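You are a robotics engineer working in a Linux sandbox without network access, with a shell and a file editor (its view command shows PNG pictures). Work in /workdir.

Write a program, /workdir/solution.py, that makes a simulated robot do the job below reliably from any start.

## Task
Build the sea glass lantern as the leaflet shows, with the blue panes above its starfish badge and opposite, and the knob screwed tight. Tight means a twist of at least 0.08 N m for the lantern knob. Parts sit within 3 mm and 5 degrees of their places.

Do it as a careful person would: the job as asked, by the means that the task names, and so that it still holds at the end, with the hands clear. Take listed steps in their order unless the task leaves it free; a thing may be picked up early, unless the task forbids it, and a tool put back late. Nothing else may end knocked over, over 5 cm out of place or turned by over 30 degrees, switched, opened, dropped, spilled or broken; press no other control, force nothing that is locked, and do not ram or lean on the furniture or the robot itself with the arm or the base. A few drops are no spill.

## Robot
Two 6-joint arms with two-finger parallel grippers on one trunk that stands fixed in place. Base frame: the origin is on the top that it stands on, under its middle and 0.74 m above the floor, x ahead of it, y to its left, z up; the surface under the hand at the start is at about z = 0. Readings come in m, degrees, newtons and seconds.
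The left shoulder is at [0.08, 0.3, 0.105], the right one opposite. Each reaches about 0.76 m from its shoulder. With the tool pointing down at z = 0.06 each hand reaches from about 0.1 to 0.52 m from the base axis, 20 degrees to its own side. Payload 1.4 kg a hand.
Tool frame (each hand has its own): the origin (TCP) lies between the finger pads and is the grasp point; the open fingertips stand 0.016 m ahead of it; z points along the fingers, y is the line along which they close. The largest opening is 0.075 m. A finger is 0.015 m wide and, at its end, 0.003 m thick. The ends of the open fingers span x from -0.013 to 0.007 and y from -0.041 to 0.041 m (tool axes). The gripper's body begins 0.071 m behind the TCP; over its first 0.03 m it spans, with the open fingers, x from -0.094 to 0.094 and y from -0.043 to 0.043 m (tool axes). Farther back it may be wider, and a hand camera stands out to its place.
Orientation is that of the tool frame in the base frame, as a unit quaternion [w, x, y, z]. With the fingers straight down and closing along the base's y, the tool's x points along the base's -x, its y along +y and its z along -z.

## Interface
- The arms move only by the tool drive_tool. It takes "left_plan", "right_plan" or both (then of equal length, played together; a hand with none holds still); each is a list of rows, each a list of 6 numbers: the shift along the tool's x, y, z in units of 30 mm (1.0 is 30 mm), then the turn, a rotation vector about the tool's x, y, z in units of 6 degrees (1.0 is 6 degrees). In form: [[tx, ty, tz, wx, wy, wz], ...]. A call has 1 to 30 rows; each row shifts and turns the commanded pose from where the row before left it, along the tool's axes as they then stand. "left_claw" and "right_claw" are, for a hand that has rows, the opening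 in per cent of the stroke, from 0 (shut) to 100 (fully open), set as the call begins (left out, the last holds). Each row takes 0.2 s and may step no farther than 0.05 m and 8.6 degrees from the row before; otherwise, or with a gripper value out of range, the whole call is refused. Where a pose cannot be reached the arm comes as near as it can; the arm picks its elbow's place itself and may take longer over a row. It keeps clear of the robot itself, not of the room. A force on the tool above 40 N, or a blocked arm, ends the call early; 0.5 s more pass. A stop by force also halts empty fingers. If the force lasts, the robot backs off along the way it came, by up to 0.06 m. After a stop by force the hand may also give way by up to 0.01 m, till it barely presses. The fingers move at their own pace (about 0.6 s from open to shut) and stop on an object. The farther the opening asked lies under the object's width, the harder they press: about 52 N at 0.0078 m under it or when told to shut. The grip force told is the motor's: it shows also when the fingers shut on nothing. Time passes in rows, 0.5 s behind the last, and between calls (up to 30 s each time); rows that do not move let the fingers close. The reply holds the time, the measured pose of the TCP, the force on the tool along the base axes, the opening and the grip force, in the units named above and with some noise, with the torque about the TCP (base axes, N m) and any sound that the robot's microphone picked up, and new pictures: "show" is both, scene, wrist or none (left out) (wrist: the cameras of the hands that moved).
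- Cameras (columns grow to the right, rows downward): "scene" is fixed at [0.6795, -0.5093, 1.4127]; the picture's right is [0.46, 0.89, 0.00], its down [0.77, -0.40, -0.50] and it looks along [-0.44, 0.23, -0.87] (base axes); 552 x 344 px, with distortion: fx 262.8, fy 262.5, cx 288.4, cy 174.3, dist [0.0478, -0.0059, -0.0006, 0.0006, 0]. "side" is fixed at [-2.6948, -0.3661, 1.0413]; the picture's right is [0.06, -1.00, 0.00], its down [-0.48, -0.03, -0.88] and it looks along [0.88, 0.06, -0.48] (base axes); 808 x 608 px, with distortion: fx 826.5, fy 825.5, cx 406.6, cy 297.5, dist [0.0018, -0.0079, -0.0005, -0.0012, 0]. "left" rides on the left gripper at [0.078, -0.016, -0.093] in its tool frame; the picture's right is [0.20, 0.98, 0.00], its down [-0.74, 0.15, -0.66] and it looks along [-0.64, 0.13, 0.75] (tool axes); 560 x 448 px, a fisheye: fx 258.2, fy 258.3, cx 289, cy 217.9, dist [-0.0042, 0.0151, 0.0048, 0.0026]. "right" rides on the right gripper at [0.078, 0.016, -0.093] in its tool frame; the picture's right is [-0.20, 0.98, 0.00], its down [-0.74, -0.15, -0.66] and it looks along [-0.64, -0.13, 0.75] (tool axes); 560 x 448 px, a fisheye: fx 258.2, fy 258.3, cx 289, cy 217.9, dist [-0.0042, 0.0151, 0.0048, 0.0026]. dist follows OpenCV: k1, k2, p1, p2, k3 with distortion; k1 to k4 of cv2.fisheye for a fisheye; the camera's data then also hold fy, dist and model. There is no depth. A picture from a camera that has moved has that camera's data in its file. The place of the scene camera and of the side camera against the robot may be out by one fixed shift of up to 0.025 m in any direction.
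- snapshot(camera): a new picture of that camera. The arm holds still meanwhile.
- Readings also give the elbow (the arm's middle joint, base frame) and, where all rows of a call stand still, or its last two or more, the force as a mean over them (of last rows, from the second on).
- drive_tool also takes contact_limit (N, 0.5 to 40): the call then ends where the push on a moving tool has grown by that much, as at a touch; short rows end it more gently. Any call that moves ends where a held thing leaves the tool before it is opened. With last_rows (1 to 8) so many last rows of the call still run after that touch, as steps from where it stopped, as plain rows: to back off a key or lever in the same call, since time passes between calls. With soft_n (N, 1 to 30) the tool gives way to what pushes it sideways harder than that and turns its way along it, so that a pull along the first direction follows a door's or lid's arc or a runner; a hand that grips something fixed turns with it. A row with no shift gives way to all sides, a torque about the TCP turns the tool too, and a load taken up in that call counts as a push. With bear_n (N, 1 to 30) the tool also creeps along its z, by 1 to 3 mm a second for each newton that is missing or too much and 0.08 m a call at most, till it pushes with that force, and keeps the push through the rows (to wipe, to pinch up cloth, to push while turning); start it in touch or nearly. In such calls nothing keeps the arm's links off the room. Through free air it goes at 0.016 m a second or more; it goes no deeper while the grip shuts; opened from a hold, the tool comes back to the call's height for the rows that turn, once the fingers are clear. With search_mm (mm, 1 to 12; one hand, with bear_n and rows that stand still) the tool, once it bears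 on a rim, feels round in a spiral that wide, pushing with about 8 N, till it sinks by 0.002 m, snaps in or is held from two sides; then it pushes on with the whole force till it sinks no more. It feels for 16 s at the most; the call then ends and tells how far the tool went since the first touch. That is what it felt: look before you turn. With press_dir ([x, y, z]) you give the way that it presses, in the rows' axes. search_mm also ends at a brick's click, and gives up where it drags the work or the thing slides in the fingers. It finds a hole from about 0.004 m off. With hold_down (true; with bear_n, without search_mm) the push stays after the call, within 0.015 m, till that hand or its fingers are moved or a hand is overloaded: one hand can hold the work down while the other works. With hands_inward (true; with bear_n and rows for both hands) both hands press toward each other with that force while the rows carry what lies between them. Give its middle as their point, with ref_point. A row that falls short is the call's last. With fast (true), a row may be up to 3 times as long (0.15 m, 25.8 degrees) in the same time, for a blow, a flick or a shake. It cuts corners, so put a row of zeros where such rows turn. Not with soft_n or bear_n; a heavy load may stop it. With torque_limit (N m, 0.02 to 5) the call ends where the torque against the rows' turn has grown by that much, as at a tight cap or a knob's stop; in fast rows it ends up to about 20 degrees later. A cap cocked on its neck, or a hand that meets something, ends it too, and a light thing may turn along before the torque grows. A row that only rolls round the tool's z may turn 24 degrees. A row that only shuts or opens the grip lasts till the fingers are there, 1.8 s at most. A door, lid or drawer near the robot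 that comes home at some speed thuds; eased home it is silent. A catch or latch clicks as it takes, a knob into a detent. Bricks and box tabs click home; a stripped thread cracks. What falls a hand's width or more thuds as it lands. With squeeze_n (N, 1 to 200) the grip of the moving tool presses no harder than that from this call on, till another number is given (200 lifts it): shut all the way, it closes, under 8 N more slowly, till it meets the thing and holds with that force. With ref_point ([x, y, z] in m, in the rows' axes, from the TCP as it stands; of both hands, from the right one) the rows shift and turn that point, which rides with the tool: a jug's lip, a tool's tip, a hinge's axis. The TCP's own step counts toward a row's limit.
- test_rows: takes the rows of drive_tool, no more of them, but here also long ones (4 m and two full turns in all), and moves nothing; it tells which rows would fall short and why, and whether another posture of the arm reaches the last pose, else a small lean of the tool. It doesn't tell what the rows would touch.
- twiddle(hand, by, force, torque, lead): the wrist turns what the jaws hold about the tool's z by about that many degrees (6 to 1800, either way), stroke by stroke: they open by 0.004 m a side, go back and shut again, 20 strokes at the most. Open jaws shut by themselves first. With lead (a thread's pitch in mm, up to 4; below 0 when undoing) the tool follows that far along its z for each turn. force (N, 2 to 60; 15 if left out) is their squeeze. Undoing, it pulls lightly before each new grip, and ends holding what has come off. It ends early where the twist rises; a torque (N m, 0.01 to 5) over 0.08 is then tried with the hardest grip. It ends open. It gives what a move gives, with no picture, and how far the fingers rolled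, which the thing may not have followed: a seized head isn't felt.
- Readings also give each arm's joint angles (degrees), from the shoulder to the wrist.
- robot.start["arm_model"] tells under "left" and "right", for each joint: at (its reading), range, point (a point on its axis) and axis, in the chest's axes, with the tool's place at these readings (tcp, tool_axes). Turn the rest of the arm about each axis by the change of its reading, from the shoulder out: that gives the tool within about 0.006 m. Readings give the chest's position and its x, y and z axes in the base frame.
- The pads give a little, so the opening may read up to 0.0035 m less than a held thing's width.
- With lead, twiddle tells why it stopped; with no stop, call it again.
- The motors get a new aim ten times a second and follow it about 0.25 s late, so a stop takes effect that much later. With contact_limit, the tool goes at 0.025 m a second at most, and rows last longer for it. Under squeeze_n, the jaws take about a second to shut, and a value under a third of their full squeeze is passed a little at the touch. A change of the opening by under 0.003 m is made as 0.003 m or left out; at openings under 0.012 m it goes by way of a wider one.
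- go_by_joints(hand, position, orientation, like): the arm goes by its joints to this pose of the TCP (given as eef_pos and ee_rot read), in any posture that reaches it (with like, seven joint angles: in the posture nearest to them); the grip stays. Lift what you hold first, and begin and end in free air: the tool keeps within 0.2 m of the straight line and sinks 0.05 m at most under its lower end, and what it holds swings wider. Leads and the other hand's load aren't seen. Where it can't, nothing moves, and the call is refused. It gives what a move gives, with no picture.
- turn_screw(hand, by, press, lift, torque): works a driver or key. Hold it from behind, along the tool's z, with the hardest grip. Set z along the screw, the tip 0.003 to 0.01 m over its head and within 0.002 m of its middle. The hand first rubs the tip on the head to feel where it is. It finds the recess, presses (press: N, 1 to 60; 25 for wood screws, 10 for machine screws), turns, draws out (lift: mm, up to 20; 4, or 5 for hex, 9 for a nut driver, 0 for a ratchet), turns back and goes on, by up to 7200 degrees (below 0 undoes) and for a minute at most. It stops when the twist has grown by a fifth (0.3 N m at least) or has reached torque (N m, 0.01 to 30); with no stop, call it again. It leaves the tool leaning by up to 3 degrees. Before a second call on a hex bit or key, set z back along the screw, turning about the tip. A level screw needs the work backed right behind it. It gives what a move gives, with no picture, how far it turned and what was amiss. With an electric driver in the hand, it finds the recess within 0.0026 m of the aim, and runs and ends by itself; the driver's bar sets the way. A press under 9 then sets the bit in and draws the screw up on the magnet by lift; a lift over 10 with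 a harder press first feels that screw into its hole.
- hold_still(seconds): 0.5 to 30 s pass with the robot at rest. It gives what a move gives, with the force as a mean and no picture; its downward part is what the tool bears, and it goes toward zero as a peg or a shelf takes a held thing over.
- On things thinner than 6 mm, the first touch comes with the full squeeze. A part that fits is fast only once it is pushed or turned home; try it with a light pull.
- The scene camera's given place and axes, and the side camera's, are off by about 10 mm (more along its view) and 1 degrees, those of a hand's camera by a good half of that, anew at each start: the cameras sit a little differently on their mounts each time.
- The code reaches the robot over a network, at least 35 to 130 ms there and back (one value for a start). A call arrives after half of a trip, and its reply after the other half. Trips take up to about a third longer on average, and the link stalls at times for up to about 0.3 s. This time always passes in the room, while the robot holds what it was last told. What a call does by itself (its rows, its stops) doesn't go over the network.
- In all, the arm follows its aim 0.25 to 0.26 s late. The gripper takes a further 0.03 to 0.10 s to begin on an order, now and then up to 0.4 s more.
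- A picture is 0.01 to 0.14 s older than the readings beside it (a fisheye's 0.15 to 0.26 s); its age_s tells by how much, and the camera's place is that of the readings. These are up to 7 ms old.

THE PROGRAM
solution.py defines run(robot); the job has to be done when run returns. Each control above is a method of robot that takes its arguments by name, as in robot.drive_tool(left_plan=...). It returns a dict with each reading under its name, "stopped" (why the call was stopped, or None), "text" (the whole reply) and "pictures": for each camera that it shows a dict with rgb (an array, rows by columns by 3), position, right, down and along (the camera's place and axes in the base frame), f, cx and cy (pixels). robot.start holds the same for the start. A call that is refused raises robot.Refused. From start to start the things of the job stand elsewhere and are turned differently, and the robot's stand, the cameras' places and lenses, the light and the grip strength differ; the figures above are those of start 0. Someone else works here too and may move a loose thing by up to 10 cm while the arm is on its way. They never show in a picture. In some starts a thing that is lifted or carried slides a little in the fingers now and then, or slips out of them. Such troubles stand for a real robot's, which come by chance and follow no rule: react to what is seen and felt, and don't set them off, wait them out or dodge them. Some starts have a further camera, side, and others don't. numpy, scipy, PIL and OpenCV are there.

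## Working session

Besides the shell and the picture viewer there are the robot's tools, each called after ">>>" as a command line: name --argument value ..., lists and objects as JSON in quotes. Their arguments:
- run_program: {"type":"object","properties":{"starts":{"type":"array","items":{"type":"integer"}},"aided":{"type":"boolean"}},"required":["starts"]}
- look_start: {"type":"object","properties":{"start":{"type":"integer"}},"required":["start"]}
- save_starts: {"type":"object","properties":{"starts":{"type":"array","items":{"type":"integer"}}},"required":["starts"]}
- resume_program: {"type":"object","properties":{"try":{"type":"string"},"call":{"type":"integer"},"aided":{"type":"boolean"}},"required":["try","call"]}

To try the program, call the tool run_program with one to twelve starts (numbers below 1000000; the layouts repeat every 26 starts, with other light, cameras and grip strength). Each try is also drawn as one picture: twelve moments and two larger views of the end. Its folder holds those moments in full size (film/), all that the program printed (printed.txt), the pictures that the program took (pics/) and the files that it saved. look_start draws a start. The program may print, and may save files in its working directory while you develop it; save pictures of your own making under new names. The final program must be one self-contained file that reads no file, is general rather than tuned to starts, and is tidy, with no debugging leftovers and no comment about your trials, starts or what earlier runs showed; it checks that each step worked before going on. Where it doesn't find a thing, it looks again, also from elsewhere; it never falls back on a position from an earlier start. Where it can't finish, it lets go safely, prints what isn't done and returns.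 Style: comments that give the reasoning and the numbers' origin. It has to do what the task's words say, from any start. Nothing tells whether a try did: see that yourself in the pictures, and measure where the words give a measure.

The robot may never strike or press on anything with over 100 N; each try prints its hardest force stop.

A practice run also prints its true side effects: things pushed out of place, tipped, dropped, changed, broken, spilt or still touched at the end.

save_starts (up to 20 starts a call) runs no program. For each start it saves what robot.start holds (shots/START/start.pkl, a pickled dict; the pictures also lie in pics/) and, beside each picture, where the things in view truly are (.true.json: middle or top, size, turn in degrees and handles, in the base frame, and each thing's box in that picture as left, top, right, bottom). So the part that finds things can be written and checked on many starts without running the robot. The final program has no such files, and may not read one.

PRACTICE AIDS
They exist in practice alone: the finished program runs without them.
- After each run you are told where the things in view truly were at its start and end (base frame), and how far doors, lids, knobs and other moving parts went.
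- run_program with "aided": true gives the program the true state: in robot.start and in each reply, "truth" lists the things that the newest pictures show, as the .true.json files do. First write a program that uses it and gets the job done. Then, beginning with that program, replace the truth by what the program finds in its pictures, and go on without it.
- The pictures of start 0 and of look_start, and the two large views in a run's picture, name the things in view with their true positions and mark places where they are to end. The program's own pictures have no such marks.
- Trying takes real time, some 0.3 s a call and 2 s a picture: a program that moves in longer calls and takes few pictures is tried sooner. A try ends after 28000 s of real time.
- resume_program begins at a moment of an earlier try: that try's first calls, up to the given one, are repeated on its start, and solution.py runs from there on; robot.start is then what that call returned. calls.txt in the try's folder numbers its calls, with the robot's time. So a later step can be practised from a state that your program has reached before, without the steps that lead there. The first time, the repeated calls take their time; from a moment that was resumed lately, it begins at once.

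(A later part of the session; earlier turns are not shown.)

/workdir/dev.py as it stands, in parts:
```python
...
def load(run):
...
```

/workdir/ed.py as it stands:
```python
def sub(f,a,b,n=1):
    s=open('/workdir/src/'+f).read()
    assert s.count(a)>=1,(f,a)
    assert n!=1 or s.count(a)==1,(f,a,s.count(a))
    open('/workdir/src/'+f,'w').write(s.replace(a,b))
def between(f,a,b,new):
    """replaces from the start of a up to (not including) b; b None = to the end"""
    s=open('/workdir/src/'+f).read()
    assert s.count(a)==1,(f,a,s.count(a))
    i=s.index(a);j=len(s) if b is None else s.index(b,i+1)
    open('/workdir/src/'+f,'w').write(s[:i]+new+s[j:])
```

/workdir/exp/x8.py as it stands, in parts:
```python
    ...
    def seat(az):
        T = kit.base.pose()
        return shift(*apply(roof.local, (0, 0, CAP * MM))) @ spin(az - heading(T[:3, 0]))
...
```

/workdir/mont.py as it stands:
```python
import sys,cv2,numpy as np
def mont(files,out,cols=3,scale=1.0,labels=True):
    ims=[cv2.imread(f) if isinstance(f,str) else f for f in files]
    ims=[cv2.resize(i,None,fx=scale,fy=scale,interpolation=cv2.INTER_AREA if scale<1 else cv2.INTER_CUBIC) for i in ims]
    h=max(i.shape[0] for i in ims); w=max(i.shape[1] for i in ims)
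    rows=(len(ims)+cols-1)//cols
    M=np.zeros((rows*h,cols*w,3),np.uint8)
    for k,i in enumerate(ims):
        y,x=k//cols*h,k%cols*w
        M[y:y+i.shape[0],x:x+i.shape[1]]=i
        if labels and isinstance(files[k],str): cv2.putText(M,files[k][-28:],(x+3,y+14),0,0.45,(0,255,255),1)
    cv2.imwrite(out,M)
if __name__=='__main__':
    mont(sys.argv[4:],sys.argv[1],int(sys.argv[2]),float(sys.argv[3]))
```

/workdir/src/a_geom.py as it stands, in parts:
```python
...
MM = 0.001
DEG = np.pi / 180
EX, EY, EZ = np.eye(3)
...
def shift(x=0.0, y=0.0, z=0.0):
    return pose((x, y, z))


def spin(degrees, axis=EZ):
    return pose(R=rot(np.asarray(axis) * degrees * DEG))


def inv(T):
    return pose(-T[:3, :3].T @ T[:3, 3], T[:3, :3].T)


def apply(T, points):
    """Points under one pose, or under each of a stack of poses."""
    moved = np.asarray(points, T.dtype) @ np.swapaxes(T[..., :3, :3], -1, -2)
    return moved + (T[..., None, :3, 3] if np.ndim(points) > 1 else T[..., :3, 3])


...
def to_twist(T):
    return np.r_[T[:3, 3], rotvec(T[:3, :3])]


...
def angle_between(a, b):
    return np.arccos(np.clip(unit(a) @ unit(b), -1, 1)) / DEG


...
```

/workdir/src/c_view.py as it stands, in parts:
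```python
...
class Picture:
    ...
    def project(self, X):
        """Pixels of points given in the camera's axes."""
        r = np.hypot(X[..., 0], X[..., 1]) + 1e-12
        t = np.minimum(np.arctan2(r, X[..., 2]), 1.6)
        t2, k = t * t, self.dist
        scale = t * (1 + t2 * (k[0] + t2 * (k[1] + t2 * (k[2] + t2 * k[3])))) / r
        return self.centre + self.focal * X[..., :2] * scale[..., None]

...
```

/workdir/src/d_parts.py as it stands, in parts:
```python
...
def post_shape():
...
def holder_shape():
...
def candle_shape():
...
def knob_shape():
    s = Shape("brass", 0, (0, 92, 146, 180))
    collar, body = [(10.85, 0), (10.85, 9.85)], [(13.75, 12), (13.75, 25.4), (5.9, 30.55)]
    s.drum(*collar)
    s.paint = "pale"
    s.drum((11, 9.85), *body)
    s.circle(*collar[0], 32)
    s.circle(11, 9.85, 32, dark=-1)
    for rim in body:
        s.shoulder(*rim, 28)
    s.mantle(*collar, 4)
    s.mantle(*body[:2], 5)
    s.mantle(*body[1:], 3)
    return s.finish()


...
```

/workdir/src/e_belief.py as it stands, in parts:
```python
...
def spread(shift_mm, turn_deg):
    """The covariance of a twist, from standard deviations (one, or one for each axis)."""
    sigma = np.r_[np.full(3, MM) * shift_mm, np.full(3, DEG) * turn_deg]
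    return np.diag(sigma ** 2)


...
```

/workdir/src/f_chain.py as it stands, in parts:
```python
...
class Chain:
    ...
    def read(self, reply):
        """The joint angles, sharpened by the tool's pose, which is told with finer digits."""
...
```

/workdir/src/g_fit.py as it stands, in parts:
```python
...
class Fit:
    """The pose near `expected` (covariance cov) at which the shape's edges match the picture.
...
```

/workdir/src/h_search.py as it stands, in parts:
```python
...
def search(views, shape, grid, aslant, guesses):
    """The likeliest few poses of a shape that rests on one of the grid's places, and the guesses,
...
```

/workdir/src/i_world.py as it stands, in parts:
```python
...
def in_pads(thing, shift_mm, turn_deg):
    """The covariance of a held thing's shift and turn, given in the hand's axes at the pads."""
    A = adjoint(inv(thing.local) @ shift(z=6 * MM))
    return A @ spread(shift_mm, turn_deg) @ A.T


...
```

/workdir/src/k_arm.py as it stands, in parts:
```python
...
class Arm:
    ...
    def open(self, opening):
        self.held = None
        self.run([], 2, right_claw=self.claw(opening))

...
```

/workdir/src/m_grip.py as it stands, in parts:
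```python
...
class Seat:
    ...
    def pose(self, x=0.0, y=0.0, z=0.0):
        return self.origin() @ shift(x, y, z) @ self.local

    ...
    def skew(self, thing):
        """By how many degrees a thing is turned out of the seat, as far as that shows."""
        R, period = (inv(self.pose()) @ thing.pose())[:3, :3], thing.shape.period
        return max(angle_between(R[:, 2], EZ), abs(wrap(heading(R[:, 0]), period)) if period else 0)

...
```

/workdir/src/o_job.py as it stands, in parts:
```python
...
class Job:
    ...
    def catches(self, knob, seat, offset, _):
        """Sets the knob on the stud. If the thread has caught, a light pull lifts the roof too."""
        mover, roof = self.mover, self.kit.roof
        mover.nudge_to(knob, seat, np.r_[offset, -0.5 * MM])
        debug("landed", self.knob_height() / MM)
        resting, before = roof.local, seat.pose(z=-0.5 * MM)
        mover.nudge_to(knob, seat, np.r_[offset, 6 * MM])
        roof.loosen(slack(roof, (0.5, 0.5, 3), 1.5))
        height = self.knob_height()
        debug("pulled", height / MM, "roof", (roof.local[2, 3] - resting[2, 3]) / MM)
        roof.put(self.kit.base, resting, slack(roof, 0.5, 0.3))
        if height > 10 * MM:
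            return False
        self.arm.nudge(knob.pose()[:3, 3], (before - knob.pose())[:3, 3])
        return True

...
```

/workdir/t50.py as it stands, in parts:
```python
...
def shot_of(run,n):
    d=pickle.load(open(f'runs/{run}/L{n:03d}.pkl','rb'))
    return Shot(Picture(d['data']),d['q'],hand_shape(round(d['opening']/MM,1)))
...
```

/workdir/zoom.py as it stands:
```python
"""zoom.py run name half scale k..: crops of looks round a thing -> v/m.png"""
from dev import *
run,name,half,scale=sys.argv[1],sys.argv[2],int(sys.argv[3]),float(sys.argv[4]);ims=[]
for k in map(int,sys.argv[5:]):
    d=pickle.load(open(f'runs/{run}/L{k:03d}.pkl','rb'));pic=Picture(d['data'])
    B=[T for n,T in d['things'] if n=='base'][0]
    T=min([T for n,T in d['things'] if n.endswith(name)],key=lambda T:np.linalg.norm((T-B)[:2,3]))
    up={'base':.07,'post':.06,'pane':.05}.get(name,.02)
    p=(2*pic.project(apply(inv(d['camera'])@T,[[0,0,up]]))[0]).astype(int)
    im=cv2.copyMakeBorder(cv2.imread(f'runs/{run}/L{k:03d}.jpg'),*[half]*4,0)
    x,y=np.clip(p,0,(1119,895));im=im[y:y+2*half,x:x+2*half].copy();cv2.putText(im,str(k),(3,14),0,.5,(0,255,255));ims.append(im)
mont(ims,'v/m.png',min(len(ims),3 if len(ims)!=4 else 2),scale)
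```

```bash
cd /workdir && cat > /tmp/m.py <<'E'
import cv2,sys,pickle,numpy as np
from dev import *
run=sys.argv[1];name=sys.argv[2];tiles=[]
for n in map(int,sys.argv[3:]):
    d=pickle.load(open(f'runs/{run}/L{n:03d}.pkl','rb'));pic=Picture(d['data']);back=inv(d['camera'])
    T=[T for m,T in d['things'] if m==name][0]
    m=apply(back@T,(0,0,0.015));c=pic.project(m)*2;h=int(2*258*0.04/np.linalg.norm(m))
    im=cv2.imread(f'runs/{run}/L{n:03d}.jpg')
    t=cv2.resize(cv2.getRectSubPix(im,(2*h,2*h),(float(c[0]),float(c[1]))),(300,300),interpolation=cv2.INTER_CUBIC)
    cv2.putText(t,'L%d tilt %.0f'%(n,angle_between(T[:3,2],EZ)),(2,14),0,.5,(0,0,255),1);tiles.append(t)
while len(tiles)%5: tiles.append(tiles[0]*0)
cv2.imwrite('/tmp/k.jpg',np.vstack([np.hstack(tiles[i:i+5]) for i in range(0,len(tiles),5)]))
E
cp /tmp/m.py zoom.py; python zoom.py 032_start218 knob 131 132 133 134 135 137 138 139 140 141 142 143 144 145
```

```text
(no output)
```

View /tmp/k.jpg

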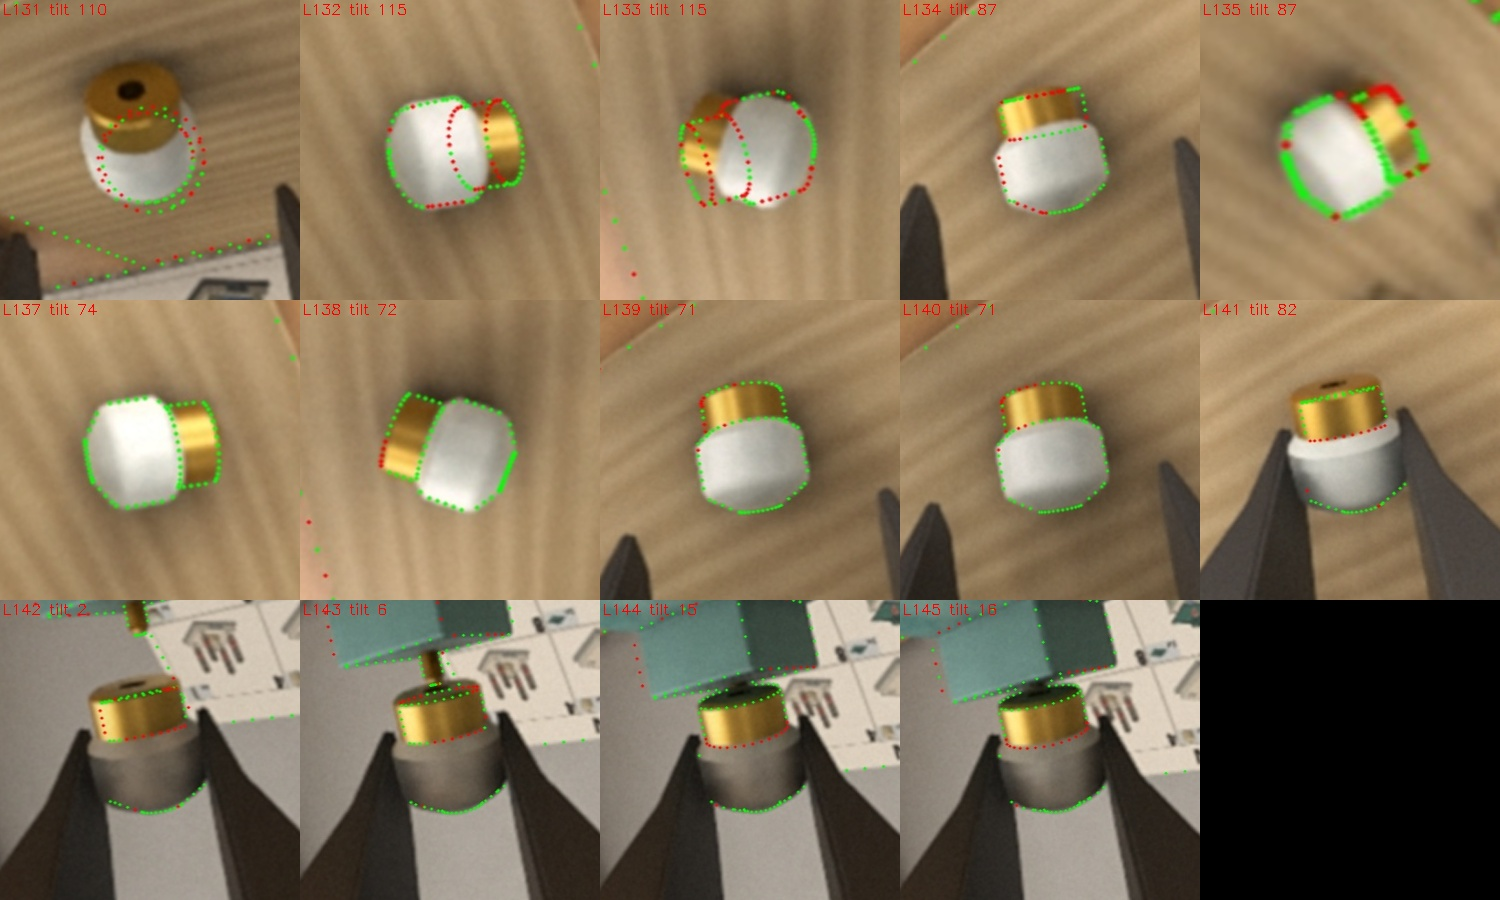

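```bash
cd /workdir && cat src/g_fit.py | sed -n 40,112p; cat > t58.py <<'E'
from t50 import *
SH={'candle':candle_shape(),'post':post_shape(),'candle holder':holder_shape(),'knob':knob_shape()}
class Obj: pass
def pivots(run,n,name):
    d=pickle.load(open(f'runs/{run}/L{n:03d}.pkl','rb'));s=shot_of(run,n);back=inv(d['camera']);hand=inv(d['mount'])
    Ts=[back@T for m,T in d['things'] if m==name];T=min(Ts,key=lambda T:np.linalg.norm(apply(inv(hand)@T,SH[name].middle)))
    t=Obj();t.local=inv(hand)@T;out=[]
    for a in (0,-45,-30,-15,15,30,45):
        P=shift(z=6*MM)@spin(a,EY)@shift(z=-6*MM);t2=Obj();t2.local=P@t.local
        f=Fit(s.picture,SH[name],hand@t2.local,in_pads(t2,(3,0.3,3),(0.5,7,0.5))+spread(0.1,0.1),[(s.hand,hand)])
        tw=to_twist(shift(z=-6*MM)@inv(hand)@f.pose@inv(t.local)@shift(z=6*MM))
        out.append((a,tw[4]/DEG,tw[0]/MM,tw[2]/MM,f.seen,f.match,f.score))
    return np.array(out)
if __name__=='__main__':
    for n in (141,142,143): print(pivots('032_start218',n,'knob'))
E
python t58.py
```

```text
                        & (np.abs(apart @ self.normals[..., None])[..., 0] < 3)
                        & (np.abs(apart @ along[..., None])[..., 0] < 7)).any(1)
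        self.blur = np.hypot(np.where(self.crowded, 1.1, 0.5), 0.2 * MM * scale[sideways])


def align(A, peaks, strength, weight, blur, starts, rounds):
    """Finds the step u, a priori normal with unit spread, that brings the edge points (moved by
    A @ u pixels) onto peaks. All starts are drawn toward their nearest peaks, each round with
    less added blur and fewer starts left."""
    u = starts
    for extra, count in rounds:
        width = np.hypot(blur, extra).astype(np.float32)
        miss = (peaks - (u @ A.T).astype(np.float32)[..., None]) / width[:, None]
        like = strength * np.exp(-0.5 * np.minimum(miss * miss, 50))
        score = np.log(1 + like.max(2) / 0.1) @ weight - 0.5 * (u * u).sum(1)
        best = np.argsort(-score)[:count]
        like = like[best]
        total = like.sum(2) + 1e-12
        aim = (like * peaks).sum(2) / total
        w = weight * total / (total + 0.1) * np.minimum(total * 3, 1) / width ** 2
        info = (A.T * w[:, None]) @ A
        pull = (w * aim) @ A
        u = np.linalg.solve(info + np.eye(6), pull[..., None])[..., 0]
    return u[0], score[best[0]], w[0], aim[0], total[0]


class Fit:
    """The pose near `expected` (covariance cov) at which the shape's edges match the picture.
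    match: the share of edge points found; score: the evidence for this pose."""

    def __init__(self, picture, shape, expected, cov, others):
        values, vectors = np.linalg.eigh(cov)
        root = vectors * np.sqrt(np.maximum(values, 0))
        random = np.random.default_rng(0)
        self.shape, self.pose = shape, expected
        self.match = self.score = self.seen = 0.0
        u, share, last = np.zeros(6), 1.0, False
        while True:
            outline = Outline(picture, shape, self.pose, others)
            if len(outline.pixels) < 6:
                return
            A = outline.slope @ root
            doubt = share * np.percentile(np.linalg.norm(A, axis=1), 80)        # pixels
            peaks, strength = picture.peaks(outline.pixels, outline.normals, outline.dark,
                                            int(np.clip(3 * doubt + 2, 4, 30)))
            starts = u + share * 1.3 * random.normal(size=(int(min(100 * doubt, 700)) + 1, 6))
            starts[0] = u
            rounds = [(doubt / 2, 40), (doubt / 3, 30), (doubt / 5, 15), (doubt / 8, 8),
                      (doubt / 16, 3), (doubt / 16, 1)]
            u, score, w, aim, found = align(A, peaks + (A @ u).astype(np.float32)[:, None], strength,
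                                            outline.weight, outline.blur, starts, rounds)
            self.pose = expected @ from_twist(root @ u)
            if last:
                break
            last = doubt < 4
            share *= 0 if last else 0.3
        self.outline, self.step, self.score = outline, root @ u, score
        self.misses = np.where(found > 0.02, aim - A @ u, np.nan)
        self.seen = outline.weight.sum()
        self.match = np.minimum(found * 3, 1) @ outline.weight / self.seen
        self.info = (outline.slope.T * w) @ outline.slope
        self.pull = (w * aim) @ outline.slope

    def lever(self):
        """By how many pixels a degree of turn about z shifts the edges, all taken together."""
        return np.sqrt(self.outline.slope[:, 5] ** 2 @ self.outline.weight) * DEG

    def teach(self, belief, gain):
        """Passes the fit on, allowing for faults of the shape, the lens and the linear model."""
        floor = spread(0.12 * self.shape.rough + 0.03 * np.linalg.norm(self.step[:3]) / MM,
                       0.08 * self.shape.rough + 0.03 * np.linalg.norm(self.step[3:]) / DEG)
        soften = np.linalg.inv(np.eye(6) + self.info @ floor)
        belief.learn(gain, soften @ self.info, soften @ self.pull)
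[[  0.     -3.114   1.713  -0.58   36.701   0.811  55.608]
 [-45.    -25.41    2.288   2.103  41.542   0.418  27.317]
 [-30.    -19.158   7.443   0.666  38.717   0.64   41.617]
 [-15.     -5.932   2.857  -0.843  43.438   0.726  56.344]
 [ 15.      2.526  -0.498  -0.118  48.438   0.795  70.467]
 [ 30.     29.832  -2.406  -5.346  42.064   0.58   44.825]
 [ 45.     39.773  -8.469  -1.038  44.064   0.631  46.565]]
[[  0.      4.139   2.24   -3.943  46.438   0.845  73.987]
 [-45.    -39.341   7.687   5.07   46.551   0.572  46.639]
 [-30.    -26.009   6.092   2.437  41.367   0.595  45.809]
 [-15.     -1.582  -0.096   1.085  47.438   0.727  65.614]
 [ 15.     13.174   4.163  -8.684  53.2     0.717  73.873]
 [ 30.     15.816  -0.359  -2.84   53.759   0.641  66.449]
 [ 45.     39.756  -9.029  -0.219  45.108   0.596  46.586]]
[[  0.      6.585   2.658  -4.238  52.358   0.781  84.275]
 [-45.    -49.032  11.817  -2.049  48.149   0.733  65.21 ]
 [-30.    -21.596   6.437  -2.732  45.045   0.81   70.547]
 [-15.     -3.162   2.343  -1.639  47.438   0.692  63.513]
 [ 15.      6.706   2.662  -4.184  52.358   0.773  83.607]
 [ 30.     35.019  -5.727   1.402  42.838   0.579  47.242]
 [ 45.     52.005  -1.352  -6.239  46.228   0.523  42.358]]
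```

```bash
cd /workdir && python - <<'E'
import glob,re,numpy as np
rows=[]
for f in sorted(glob.glob('runs/02[4589]_start*/log.txt')+glob.glob('runs/03*_start*/log.txt')):
    L=open(f).read().split('\n')
    for i,l in enumerate(L):
        if l.startswith('pulled'):
            h=float(l.split()[1]);j=i
            while not L[j].startswith('ST nudge 6'): j-=1
            k=j-1
            while not L[k].startswith('ST nudge -'): k-=1
            g=lambda s:[np.array(x.split(),float) for x in re.findall(r'\[([^\]]*)\]',s)]
            m=[x for x in L[j:i] if x.startswith('   L')][-1]
            km=re.search(r'knob ([\d.]+)',m)
            rows.append((np.hypot(*g(L[j])[1][:2]),np.hypot(*g(L[k])[1][:2]),np.hypot(*g(L[k])[0][:2]),h,float(km.group(1)) if km else -1,f[5:-8]))
rows.sort(reverse=True)
print(len(rows))
for r in rows[:14]: print('%.1f %.1f %.1f h%.1f m%.2f %s'%r)
print(np.percentile([r[4] for r in rows],[1,5,10,50]))
print(sum(r[3]>10 for r in rows))
E
grep -h "refind knob" runs/02[4589]*/log.txt runs/03*/log.txt | awk '{print $6}' | sort -n | uniq -c | awk '{printf "%s:%s ",$2,$1}'
```

```text
122
15.8 8.9 1.0 h4.1 m0.82 032_start218
4.1 1.2 1.4 h7.5 m0.97 025_start142
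3.6 0.3 3.0 h7.4 m0.94 032_start228
3.0 0.1 2.0 h7.2 m0.94 030_start1
2.8 0.4 0.5 h7.2 m0.81 030_start17
1.6 0.8 1.4 h7.0 m0.90 032_start211
1.6 0.9 1.6 h7.8 m0.88 030_start12
1.3 0.1 0.7 h7.3 m0.96 024_start105
1.3 0.3 1.2 h7.4 m0.96 025_start155
1.2 1.2 1.0 h7.5 m0.82 030_start24
1.2 0.6 1.1 h10.8 m0.97 025_start144
1.2 0.2 2.6 h7.5 m0.98 029_start163
1.1 0.2 1.5 h7.6 m0.94 028_start15
1.1 0.6 1.7 h7.5 m0.97 029_start168
[0.44  0.47  0.511 0.915]
64
0:6 1:12 2:20 3:5 5:2 6:2 7:4 8:2 9:4 10:1 15:1 24:1 27:1 32:1 47:1 50:1 54:1 71:2 72:2 77:1 79:1 81:2 83:1 84:1 85:1 87:1 88:1 89:1 90:6 91:5 92:11 93:4 94:3 95:1 117:1 124:1 132:1 135:2 143:1 144:1 145:2 146:3 147:1 148:3 152:1 153:1 178:4 179:8 180:1 
```

```bash
cd /workdir && python - <<'E'
from ed import *
sub('o_job.py','''        if height > 10 * MM:
            return False
''','''        if height > 10 * MM or seat.skew(knob) > 8:     # a cocked knob only hooks on the stud
            return False
''')
sub('d_parts.py','(0, 92, 146, 180)','(0, 92, 72, 146, 180)')
E
python build.py; cat build.py; grep -n "TRIAL\|landed\|pulled\|nudge -0\|in hand" runs/032_start228/log.txt | tail -26;  grep -n "TRIAL\|landed\|pulled\|nudge -0\|in hand" runs/032_start212/log.txt | tail -26
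```

```text
2733 lines
"""build.py [final|extra.py ...]: joins src/[a-y]_*.py into solution.py"""
import glob,sys,re
text=''.join(open(f).read() for f in sorted(glob.glob('/workdir/src/[a-y]_*.py')))
if sys.argv[1:]==['final']:
    text=''.join(l for l in text.splitlines(True) if not re.match(r'\s*debug(_\w+)?\(',l))
else:
    text+=open('/workdir/src/z_debug.py').read()+''.join('\n\n'+open(f).read() for f in sys.argv[1:])
compile(text,'solution.py','exec')
open('/workdir/solution.py','w').write(text)
print(len(text.splitlines()),'lines')
796:TRIAL [0. 0.]
854:in hand [-1.82 -0.08  0.72  0.2   1.5   2.74] opening 0.027
859:TRIAL [0. 0.]
872:ST nudge -0 [ 1.5 -1.6  2.5] [0.3 0.1 0.8] sd [0.6 0.4 0.5]
875:landed 10.541094223821476
880:pulled 12.607127478877198 roof 0.11295104068412276
881:TRIAL [0. 0.]
888:ST nudge -0 [0.8 0.6 2.1] [0.  0.2 0.8] sd [0.4 0.3 0.4]
891:landed 10.522898862532006
896:pulled 11.355068227713996 roof 0.3667796870062412
897:TRIAL [1.5 0. ]
908:ST nudge -0 [ 2.5 -0.1  1.9] [-0.2  0.1  0.7] sd [0.5 0.4 0.5]
911:landed 10.373877707629306
916:pulled 10.568455737403129 roof 0.5263389021228637
917:TRIAL [-1.5  0. ]
928:ST nudge -0 [ 1.5 -2.   2.7] [-0.2  0.   0.2] sd [0.4 0.4 0.5]
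931:landed 10.310580046349092
936:pulled 11.212840137175952 roof 0.16838855036749312
937:TRIAL [0.  1.5]
944:ST nudge -0 [ 1.5 -0.1  2.2] [-0.4 -0.2  0.2] sd [0.4 0.3 0.4]
947:landed 10.368905333526731
952:pulled 11.919838737042983 roof 0.5176568092058187
953:TRIAL [ 0.  -1.5]
960:ST nudge -0 [ 1.8 -2.4  0.1] [-0.1  0.3  0.3] sd [0.4 0.3 0.4]
963:landed 7.383729170848188
968:pulled 7.42678084769989 roof 4.20438382192212
660:TRIAL [0. 0.]
715:in hand [ 3.87 -0.04  2.98 -0.1  -5.17  0.52] opening 0.0269
720:TRIAL [0. 0.]
733:ST nudge -0 [ 0.5 -0.1  2.1] [-0.1  0.  -0.2] sd [0.5 0.3 0.4]
736:landed 10.341872939445759
741:pulled 12.264261108259857 roof 0.6265314963486424
742:TRIAL [0. 0.]
753:ST nudge -0 [0.4 0.3 1.8] [-0.   0.  -0.1] sd [0.5 0.4 0.4]
756:landed 10.23934212216536
761:pulled 10.467222052068362 roof 0.7610976990718998
762:TRIAL [1.5 0. ]
775:ST nudge -0 [ 3.4 -0.2  1.7] [ 0.  -0.1 -0.1] sd [0.4 0.4 0.5]
778:landed 10.063669991687272
783:pulled 10.444967873236163 roof 0.8323044903246757
784:TRIAL [-1.5  0. ]
797:ST nudge -0 [-0.6 -1.   1.6] [ 0.3 -0.  -0.2] sd [0.5 0.4 0.6]
800:landed 10.213682994190274
805:pulled 13.296483471855927 roof 0.0418626610808881
806:TRIAL [0.  1.5]
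815:ST nudge -0 [-0.6  0.6  1.8] [ 0.1  0.1 -0. ] sd [0.4 0.3 0.4]
818:landed 10.249133994503016
823:pulled 11.145569376049089 roof 0.231037940752854
824:TRIAL [ 0.  -1.5]
835:ST nudge -0 [ 1.5 -1.2  1.5] [0.  0.2 0.3] sd [0.4 0.3 0.4]
838:landed 10.033586447718221
843:pulled 9.969277240342425 roof 0.5693176066462469
```

```bash
cd /workdir && cat > t59.py <<'E'
import glob,re,numpy as np,sys
g=lambda s:[np.array(x.split(),float) for x in re.findall(r'\[([^\]]*)\]',s)]
for f in sorted(sum((glob.glob('runs/%s_start*/log.txt'%r) for r in sys.argv[1:]),[])):
    L=open(f).read().split('\n');out=''
    for i,l in enumerate(L):
        if l.startswith('pulled'):
            k=i
            while not L[k].startswith('ST nudge -'): k-=1
            land=float([x for x in L[k:i] if x.startswith('landed')][0].split()[1])
            m=[x for x in L[k:i] if x.startswith('   L')][0]
            km=re.search(r'knob ([\d.]+)',m);rm=re.search(r'roof ([\d.]+)',m)
            o=g(L[k])[0]
            out+=' | %s (%.1f %.1f) %.1f>%.1f r%.1f k%s'%(m.split()[0],o[0],o[1],land,float(l.split()[1]),float(l.split()[3]),km and km.group(1)[1:])
    if out: print(f[5:-8].replace('_start',':'),out)
E
python t59.py 025 029 031 032
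```

```text
025:137  | L115 (-0.2 -0.1) 7.6>7.5 r2.7 k.94
025:138  | L117 (-0.3 -1.3) 7.8>7.6 r4.0 k.96
025:141  | L112 (0.8 -0.5) 7.5>7.6 r3.6 k.94
025:142  | L113 (1.0 0.2) 8.4>11.7 r0.6 k.98 | L116 (-0.0 0.4) 10.2>11.0 r0.6 k.92 | L119 (0.7 -1.2) 7.3>7.5 r3.7 k.98
025:143  | L141 (0.7 -1.2) 7.8>7.8 r3.0 k.96
025:144  | L121 (0.9 -0.6) 10.1>10.8 r0.6 k.96 | L124 (1.5 -1.1) 7.4>7.5 r3.7 k.98
025:146  | L121 (1.4 -1.0) 7.8>7.7 r2.7 k.94
025:148  | L120 (0.4 -0.4) 10.5>10.1 r0.9 k.99 | L123 (0.5 0.6) 10.4>10.4 r0.6 k.97 | L126 (1.1 -0.1) 7.7>7.7 r2.7 k.96
025:155  | L136 (0.6 -1.0) 7.5>7.4 r3.3 k.96
029:159  | L141 (-0.3 -1.1) 10.1>12.8 r-0.0 k.86 | L144 (0.5 -0.3) 7.5>7.5 r1.7 k.86
029:161  | L117 (0.5 -1.0) 7.6>7.6 r3.1 k.97
029:162  | L161 (1.8 -0.3) 7.7>7.7 r4.3 k.91
029:163  | L114 (2.6 -0.4) 7.5>7.5 r4.9 k.98
029:164  | L120 (-0.1 0.8) 7.7>7.6 r3.6 k.97
029:165  | L131 (0.3 0.2) 10.5>10.5 r0.5 k.95 | L134 (0.5 -1.4) 7.6>7.9 r5.0 k.98
029:166  | L126 (-0.6 -0.1) 7.1>7.2 r3.0 k.90
029:168  | L121 (1.9 -0.8) 10.2>11.1 r0.6 k.95 | L124 (0.5 0.3) 10.3>10.9 r0.4 k.95 | L127 (1.4 -0.7) 8.3>12.9 r0.6 k.95 | L130 (-1.0 -0.8) 10.1>11.2 r0.6 k.90 | L133 (-0.3 -0.0) 10.2>11.2 r0.6 k.94 | L136 (0.6 -2.1) 10.0>11.6 r0.6 k.91 | L142 (0.6 -0.1) 10.2>11.0 r0.7 k.93 | L145 (0.2 1.0) 10.2>11.4 r0.6 k.93 | L148 (2.4 0.2) 8.2>13.7 r0.3 k.92 | L151 (-1.8 0.1) 10.2>11.3 r0.4 k.94 | L154 (0.5 1.0) 10.1>10.9 r0.6 k.95 | L157 (0.7 0.1) 8.1>12.7 r0.5 k.90 | L160 (2.5 1.5) 10.0>11.3 r0.6 k.97 | L163 (-1.1 -1.9) 10.1>11.6 r0.3 k.96 | L178 (1.7 -0.2) 7.4>7.5 r4.2 k.97
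029:169  | L121 (0.4 -0.1) 7.6>7.5 r3.4 k.99
029:176  | L116 (0.0 0.4) 10.3>11.5 r0.4 k.00 | L119 (0.4 -0.6) 7.5>7.6 r4.5 k.94
031:186  | L260 (-0.1 0.2) 7.5>7.7 r3.6 k.91
031:192  | L249 (0.7 -1.0) 7.1>8.1 r3.2 k.90
031:198  | L157 (1.8 1.0) 9.7>12.3 r-0.2 k.90 | L160 (-0.3 -0.5) 7.3>7.3 r3.3 k.87
031:201  | L160 (-0.6 -0.5) 6.9>7.4 r2.5 k.86
031:204  | L239 (0.6 -0.3) 7.2>7.3 r3.7 k.90
032:208  | L114 (-0.0 -0.4) 8.9>11.8 r0.6 k.81 | L117 (-1.2 -0.9) 7.4>7.5 r2.3 k.80
032:209  | L122 (1.8 -0.0) 9.4>7.4 r2.5 k.96
032:211  | L141 (0.9 1.1) 7.0>7.0 r1.8 k.90
032:212  | L117 (0.5 -0.1) 10.3>12.3 r0.6 k.93 | L120 (0.4 0.3) 10.2>10.5 r0.8 k.93 | L123 (3.4 -0.2) 10.1>10.4 r0.8 k.93 | L126 (-0.6 -1.0) 10.2>13.3 r0.0 k.92 | L129 (-0.6 0.6) 10.2>11.1 r0.2 k.94 | L132 (1.5 -1.2) 10.0>10.0 r0.6 k.92
032:218  | L144 (-0.6 0.8) 4.9>4.1 r3.5 k.81 | L180 (0.1 0.8) 7.4>7.0 r3.1 k.90
032:219  | L121 (0.6 -0.9) 7.8>7.8 r3.7 k.93
032:224  | L131 (0.9 -0.8) 7.4>7.4 r4.1 k.92
032:226  | L114 (1.2 -1.1) 10.4>7.6 r1.9 k.98
032:227  | L142 (0.7 -0.7) 7.0>7.5 r4.2 k.83
032:228  | L136 (1.5 -1.6) 10.5>12.6 r0.1 k.87 | L139 (0.8 0.6) 10.5>11.4 r0.4 k.84 | L142 (2.5 -0.1) 10.4>10.6 r0.5 k.86 | L145 (1.5 -2.0) 10.3>11.2 r0.2 k.84 | L148 (1.5 -0.1) 10.4>11.9 r0.5 k.86 | L151 (1.8 -2.4) 7.4>7.4 r4.2 k.96
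032:230  | L114 (1.0 1.0) 9.9>9.7 r0.5 k.99
032:233  | L135 (-1.1 0.7) 7.7>7.7 r4.4 k.98
```

```bash
cd /workdir && sed -n 836,872p runs/032_start212/log.txt | cut -c1-150; n=$(grep -n "^landed" runs/032_start230/log.txt | cut -d: -f1); sed -n $((n-8)),$((n+34))p runs/032_start230/log.txt | cut -c1-150; python zoom.py 032_start212 knob 114 115 116 117 118 120 123 126 129 132 133 134 135 136 137
```

```text
  #332 t726 rows 2  F [-4. -1.  1.] w 26.9/18 dq [-0.  -0.  -0.5 -0.1  0.1  0.1] 
   L132  base 0.94(1.8) leafl 1.00 roof 0.93 board 0.86(1.8) post 0.91 knob 0.92
landed 10.033586447718221
  #333 t728 rows 5  F [ 1.  0. -0.] w 26.9/18 dq [ 0.2  0.7 -0.5  0.1  0.2  0.1] 
ST nudge 6 [ 1.  -0.9  3.2] [-0.2  0.2  0.2] sd [0.3 0.3 0.2]
  #334 t729 rows 2  F [ 1. -0. -1.] w 26.9/17 dq [ 0.2  0.7 -0.5  0.1  0.2  0.1] 
   L133  base 1.00 leafl 1.00 roof 0.91 board 0.89 post 0.86 knob 0.93
pulled 9.969277240342425 roof 0.5693176066462469
  #335 t731 rows 5  F [1. 0. 2.] w 26.9/18 dq [ 0.2  0.1 -0.3 -0.4  0.2  0.1] 
  #336 t732 rows 2 right_c=71.3 F [1. 0. 2.] w 53.9/0 dq [ 0.   0.  -0.1 -0.4  0.1  0. ] 
  #337 t734 rows 7  F [ 1. -1. -2.] w 53.9/0 dq [-0.1  0.3  0.  -0.5 -0.2 -0.6] 
   L134  base 0.83 leafl 0.97 roof 0.86(1.1) board 0.88(1.1) post 0.93 post 0.76 knob 0.99
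ST left [0.1 0.3 0.3] [-0.1 -0.5  0. ] sd [0.6 0.3 0.4]
CHECKPOINT 13 call 337
sweep 60 -45 30
  #338 t735 rows 0 sync=1 F [ 1. -1. -3.] w 53.9/0 dq [-0.1  0.3 -0.  -0.5 -0.2 -0.6] 
  #339 t737 rows 4 right_c=71.3 F [2. 1. 3.] w 53.9/0 dq [-0.1  0.   0.1  0.4  0.4  0.4] 
   L135  base 0.92 leafl 1.00 roof 0.89 board 1.00(2.3) board 0.91(1.2) post 0.95 post 0.95 knob 0.97
  #340 t738 rows 5  F [-0.  0.  2.] w 53.9/0 dq [ 0.1 -0.3  0.1  0.5  0.2  0.3] 
   L136  base 0.96 leafl 1.00(1.0) roof 0.91 board 0.99(1.6) board 0.87(1.1) post 0.95 post 0.95 knob 0.96
  #341 t740 rows 7  F [-1.  1.  1.] w 53.9/0 dq [ 0.2 -0.  -0.2  0.8  0.6  0.4] 
grip miss [-0.2   0.29 -1.01]
  #342 t744 rows 14  F [-4.  1. -3.] w 53.9/0 dq [ 0.1  0.   0.1 -0.5  0.5  0.7] 
  #343 t745 rows 2  F [-4.  1. -3.] w 53.9/0 dq [ 0.1  0.1  0.1 -0.5  0.5  0.6] 
   L137  leafl 0.95 roof 0.92 board 0.77(1.1) board 0.98 knob 0.95
grip miss [ 0.07 -0.44  0.73]
  #344 t748 rows 6 right_c=0 squeeze=30 F [-2.  1.  0.] w 26.9/29 dq [ 0.1  0.3 -0.2 -0.4  0.4  0.4] 
  #345 t750 rows 9  F [ 3. -0.  2.] w 26.9/28 dq [-0.2  0.3 -0.4  0.5 -0.8 -0.8] 
leg 1 torque 0.09 over 0.02
  #346 t752 rows 9  F [-3. -1.  0.] w 26.9/29 dq [-0.2  0.  -0.1 -0.9 -0.7 -0.9] 
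leg 8 torque 0.1 over 0.03
  #347 t755 rows 9  F [-3. -2. -0.] w 26.9/29 dq [-0.1 -0.2 -0.  -0.6 -0.6 -0.7] 
leg 15 torque 0.07 over 0.00
  #348 t760 rows 25 right_c=56.0 F [-4.  1. -3.] w 42.0/0 dq [-0.  -0.2  0.1 -0.7  0.4  0.6] 
  #349 t761 rows 0 sync=1 F [2. 0. 2.] w 42.0/0 dq [-0.   0.  -0.  -0.4  0.4  0.4] 
  #350 t762 rows 2  F [2. 0. 2.] w 42.0/0 dq [-0.   0.  -0.  -0.4  0.4  0.4] 
   L138  leafl 0.96 roof 0.91(1.1) board 0.78 board 0.99 knob 0.97
  #280 t660 rows 5  F [ 2. -0.  1.] w 26.6/16 dq [ 0.   0.1 -0.2  0.1 -0.  -0.1] 
ST nudge 4 [0.4 1.2 4.5] [-0.4 -0.4  0.4] sd [0.4 0.3 0.3]
  #281 t662 rows 4  F [-2. -0. -2.] w 26.6/16 dq [ 0.   0.  -0.2  0.1 -0.  -0.2] 
ST nudge 4 [0.3 0.  5.2] [-0.4 -0.5  0.2] sd [0.5 0.3 0.3]
  #282 t664 rows 6  F [-2. -1.  5.] w 26.6/16 dq [ 0.3 -0.3 -0.3 -0.1  0.1 -0.1] 
ST nudge -0 [1. 1. 2.] [-0.2 -0.1  0.4] sd [0.5 0.3 0.4]
  #283 t665 rows 2  F [-3. -0.  4.] w 26.6/16 dq [ 0.4 -0.3 -0.3 -0.1  0.1 -0.1] 
   L114  base 0.98 leafl 0.98 roof 0.93 board 1.00 board 0.96 post 0.89 post 0.94 knob 0.99
landed 9.883330134529091
  #284 t666 rows 5  F [2. 0. 2.] w 26.6/15 dq [ 0.2  0.1  0.1  0.1 -0.  -0.2] 
ST nudge 6 [-1.  -0.2  3.1] [-0.5 -0.6  0.3] sd [0.4 0.3 0.3]
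  #285 t668 rows 2  F [2. 0. 1.] w 26.6/16 dq [ 0.2  0.1  0.2  0.   0.  -0.2] 
   L115  base 0.91(1.6) leafl 0.87 roof 0.94 board 1.00 board 0.91(1.5) post 0.92 post 0.96 knob 0.98
pulled 9.67457066471085 roof 0.5127714874635092
  #286 t670 rows 5  F [-2. -1. -1.] w 26.6/16 dq [ 0.2 -0.  -0.   0.   0.  -0.2] 
  #287 t671 rows 2 right_c=71.3 F [-3. -1. -2.] w 53.8/0 dq [ 0.1  0.  -0.   0.   0.1 -0.1] 
  #288 t673 rows 7  F [ 0.  1. -2.] w 53.8/0 dq [ 0.1  0.5 -0.3 -0.2  0.2  0.7] 
   L116  base 0.92 leafl 0.99 roof 0.92 board 1.00 board 1.00(1.7) post 0.90 post 1.00 knob 0.97
ST left [ 0.3 -0.   0.1] [ 0.1 -0.4  0. ] sd [0.6 0.3 0.4]
CHECKPOINT 13 call 288
sweep 65 -40 30
  #289 t674 rows 0 sync=1 F [4. 1. 3.] w 53.8/0 dq [-0.1  0.2 -0.1 -0.2  0.   0.6] 
  #290 t676 rows 5 right_c=71.3 F [-3. -1. -3.] w 53.8/0 dq [ 0.  -0.2  0.3 -0.5 -0.3 -0.6] 
   L117  base 0.89 leafl 0.98 roof 0.92 board 1.00 board 0.97(1.7) post 0.92 post 0.87 knob 1.00
  #291 t677 rows 5  F [-0. -1.  1.] w 53.8/0 dq [-0.1 -0.2 -0.1  0.8 -0.2 -0.5] 
   L118  base 0.99 leafl 1.00 roof 0.92 board 1.00 board 0.97 post 0.98 post 0.90 knob 0.96
  #292 t679 rows 6  F [0. 0. 2.] w 53.8/0 dq [-0.2 -0.2  0.1  0.4 -0.3 -0.6] 
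grip miss [-0.83  0.05  0.33]
  #293 t683 rows 14  F [-4.  1. -3.] w 53.8/0 dq [-0.1 -0.4  0.4 -0.7  0.3  0.7] 
  #294 t684 rows 2  F [-4.  1. -3.] w 53.8/0 dq [-0.1 -0.4  0.4 -0.7  0.3  0.6] 
   L119  leafl 0.79 roof 0.94 board 0.90 board 1.00 post 1.00 post 1.00 knob 0.97
grip miss [ 0.39 -0.75  0.76]
  #295 t687 rows 6 right_c=0 squeeze=30 F [-1.  0.  0.] w 26.4/31 dq [ 0.1 -0.2  0.2 -0.5  0.2  0.5] 
  #296 t690 rows 9  F [ 1. -0.  2.] w 26.4/31 dq [ 0.   0.1 -0.1  0.3 -0.3 -0.6] 
leg 1 torque 0.08 over 0.01
  #297 t692 rows 9  F [-3. -2. -0.] w 26.4/31 dq [ 0.3 -0.   0.1 -0.7 -0.2 -0.3] 
leg 8 torque 0.09 over 0.02
  #298 t694 rows 9  F [-3. -1.  0.] w 26.4/30 dq [-0.2 -0.1  0.1 -0.8 -0.6 -1.1] 
leg 15 torque 0.05 over -0.02
  #299 t700 rows 25 right_c=56.0 F [-4.  1. -3.] w 42.4/0 dq [ 0.2 -0.4  0.5 -0.8  0.5  0.5] 
  #300 t701 rows 0 sync=1 F [-3.  1. -2.] w 42.4/0 dq [ 0.1 -0.4  0.5 -0.7  0.4  0.4] 
  #301 t702 rows 2  F [-4.  1. -3.] w 42.4/0 dq [ 0.1 -0.2  0.3 -0.6  0.4  0.4] 
   L120  leafl 0.77 roof 0.94 board 0.89 board 0.96 post 1.00 post 1.00 knob 0.98
```

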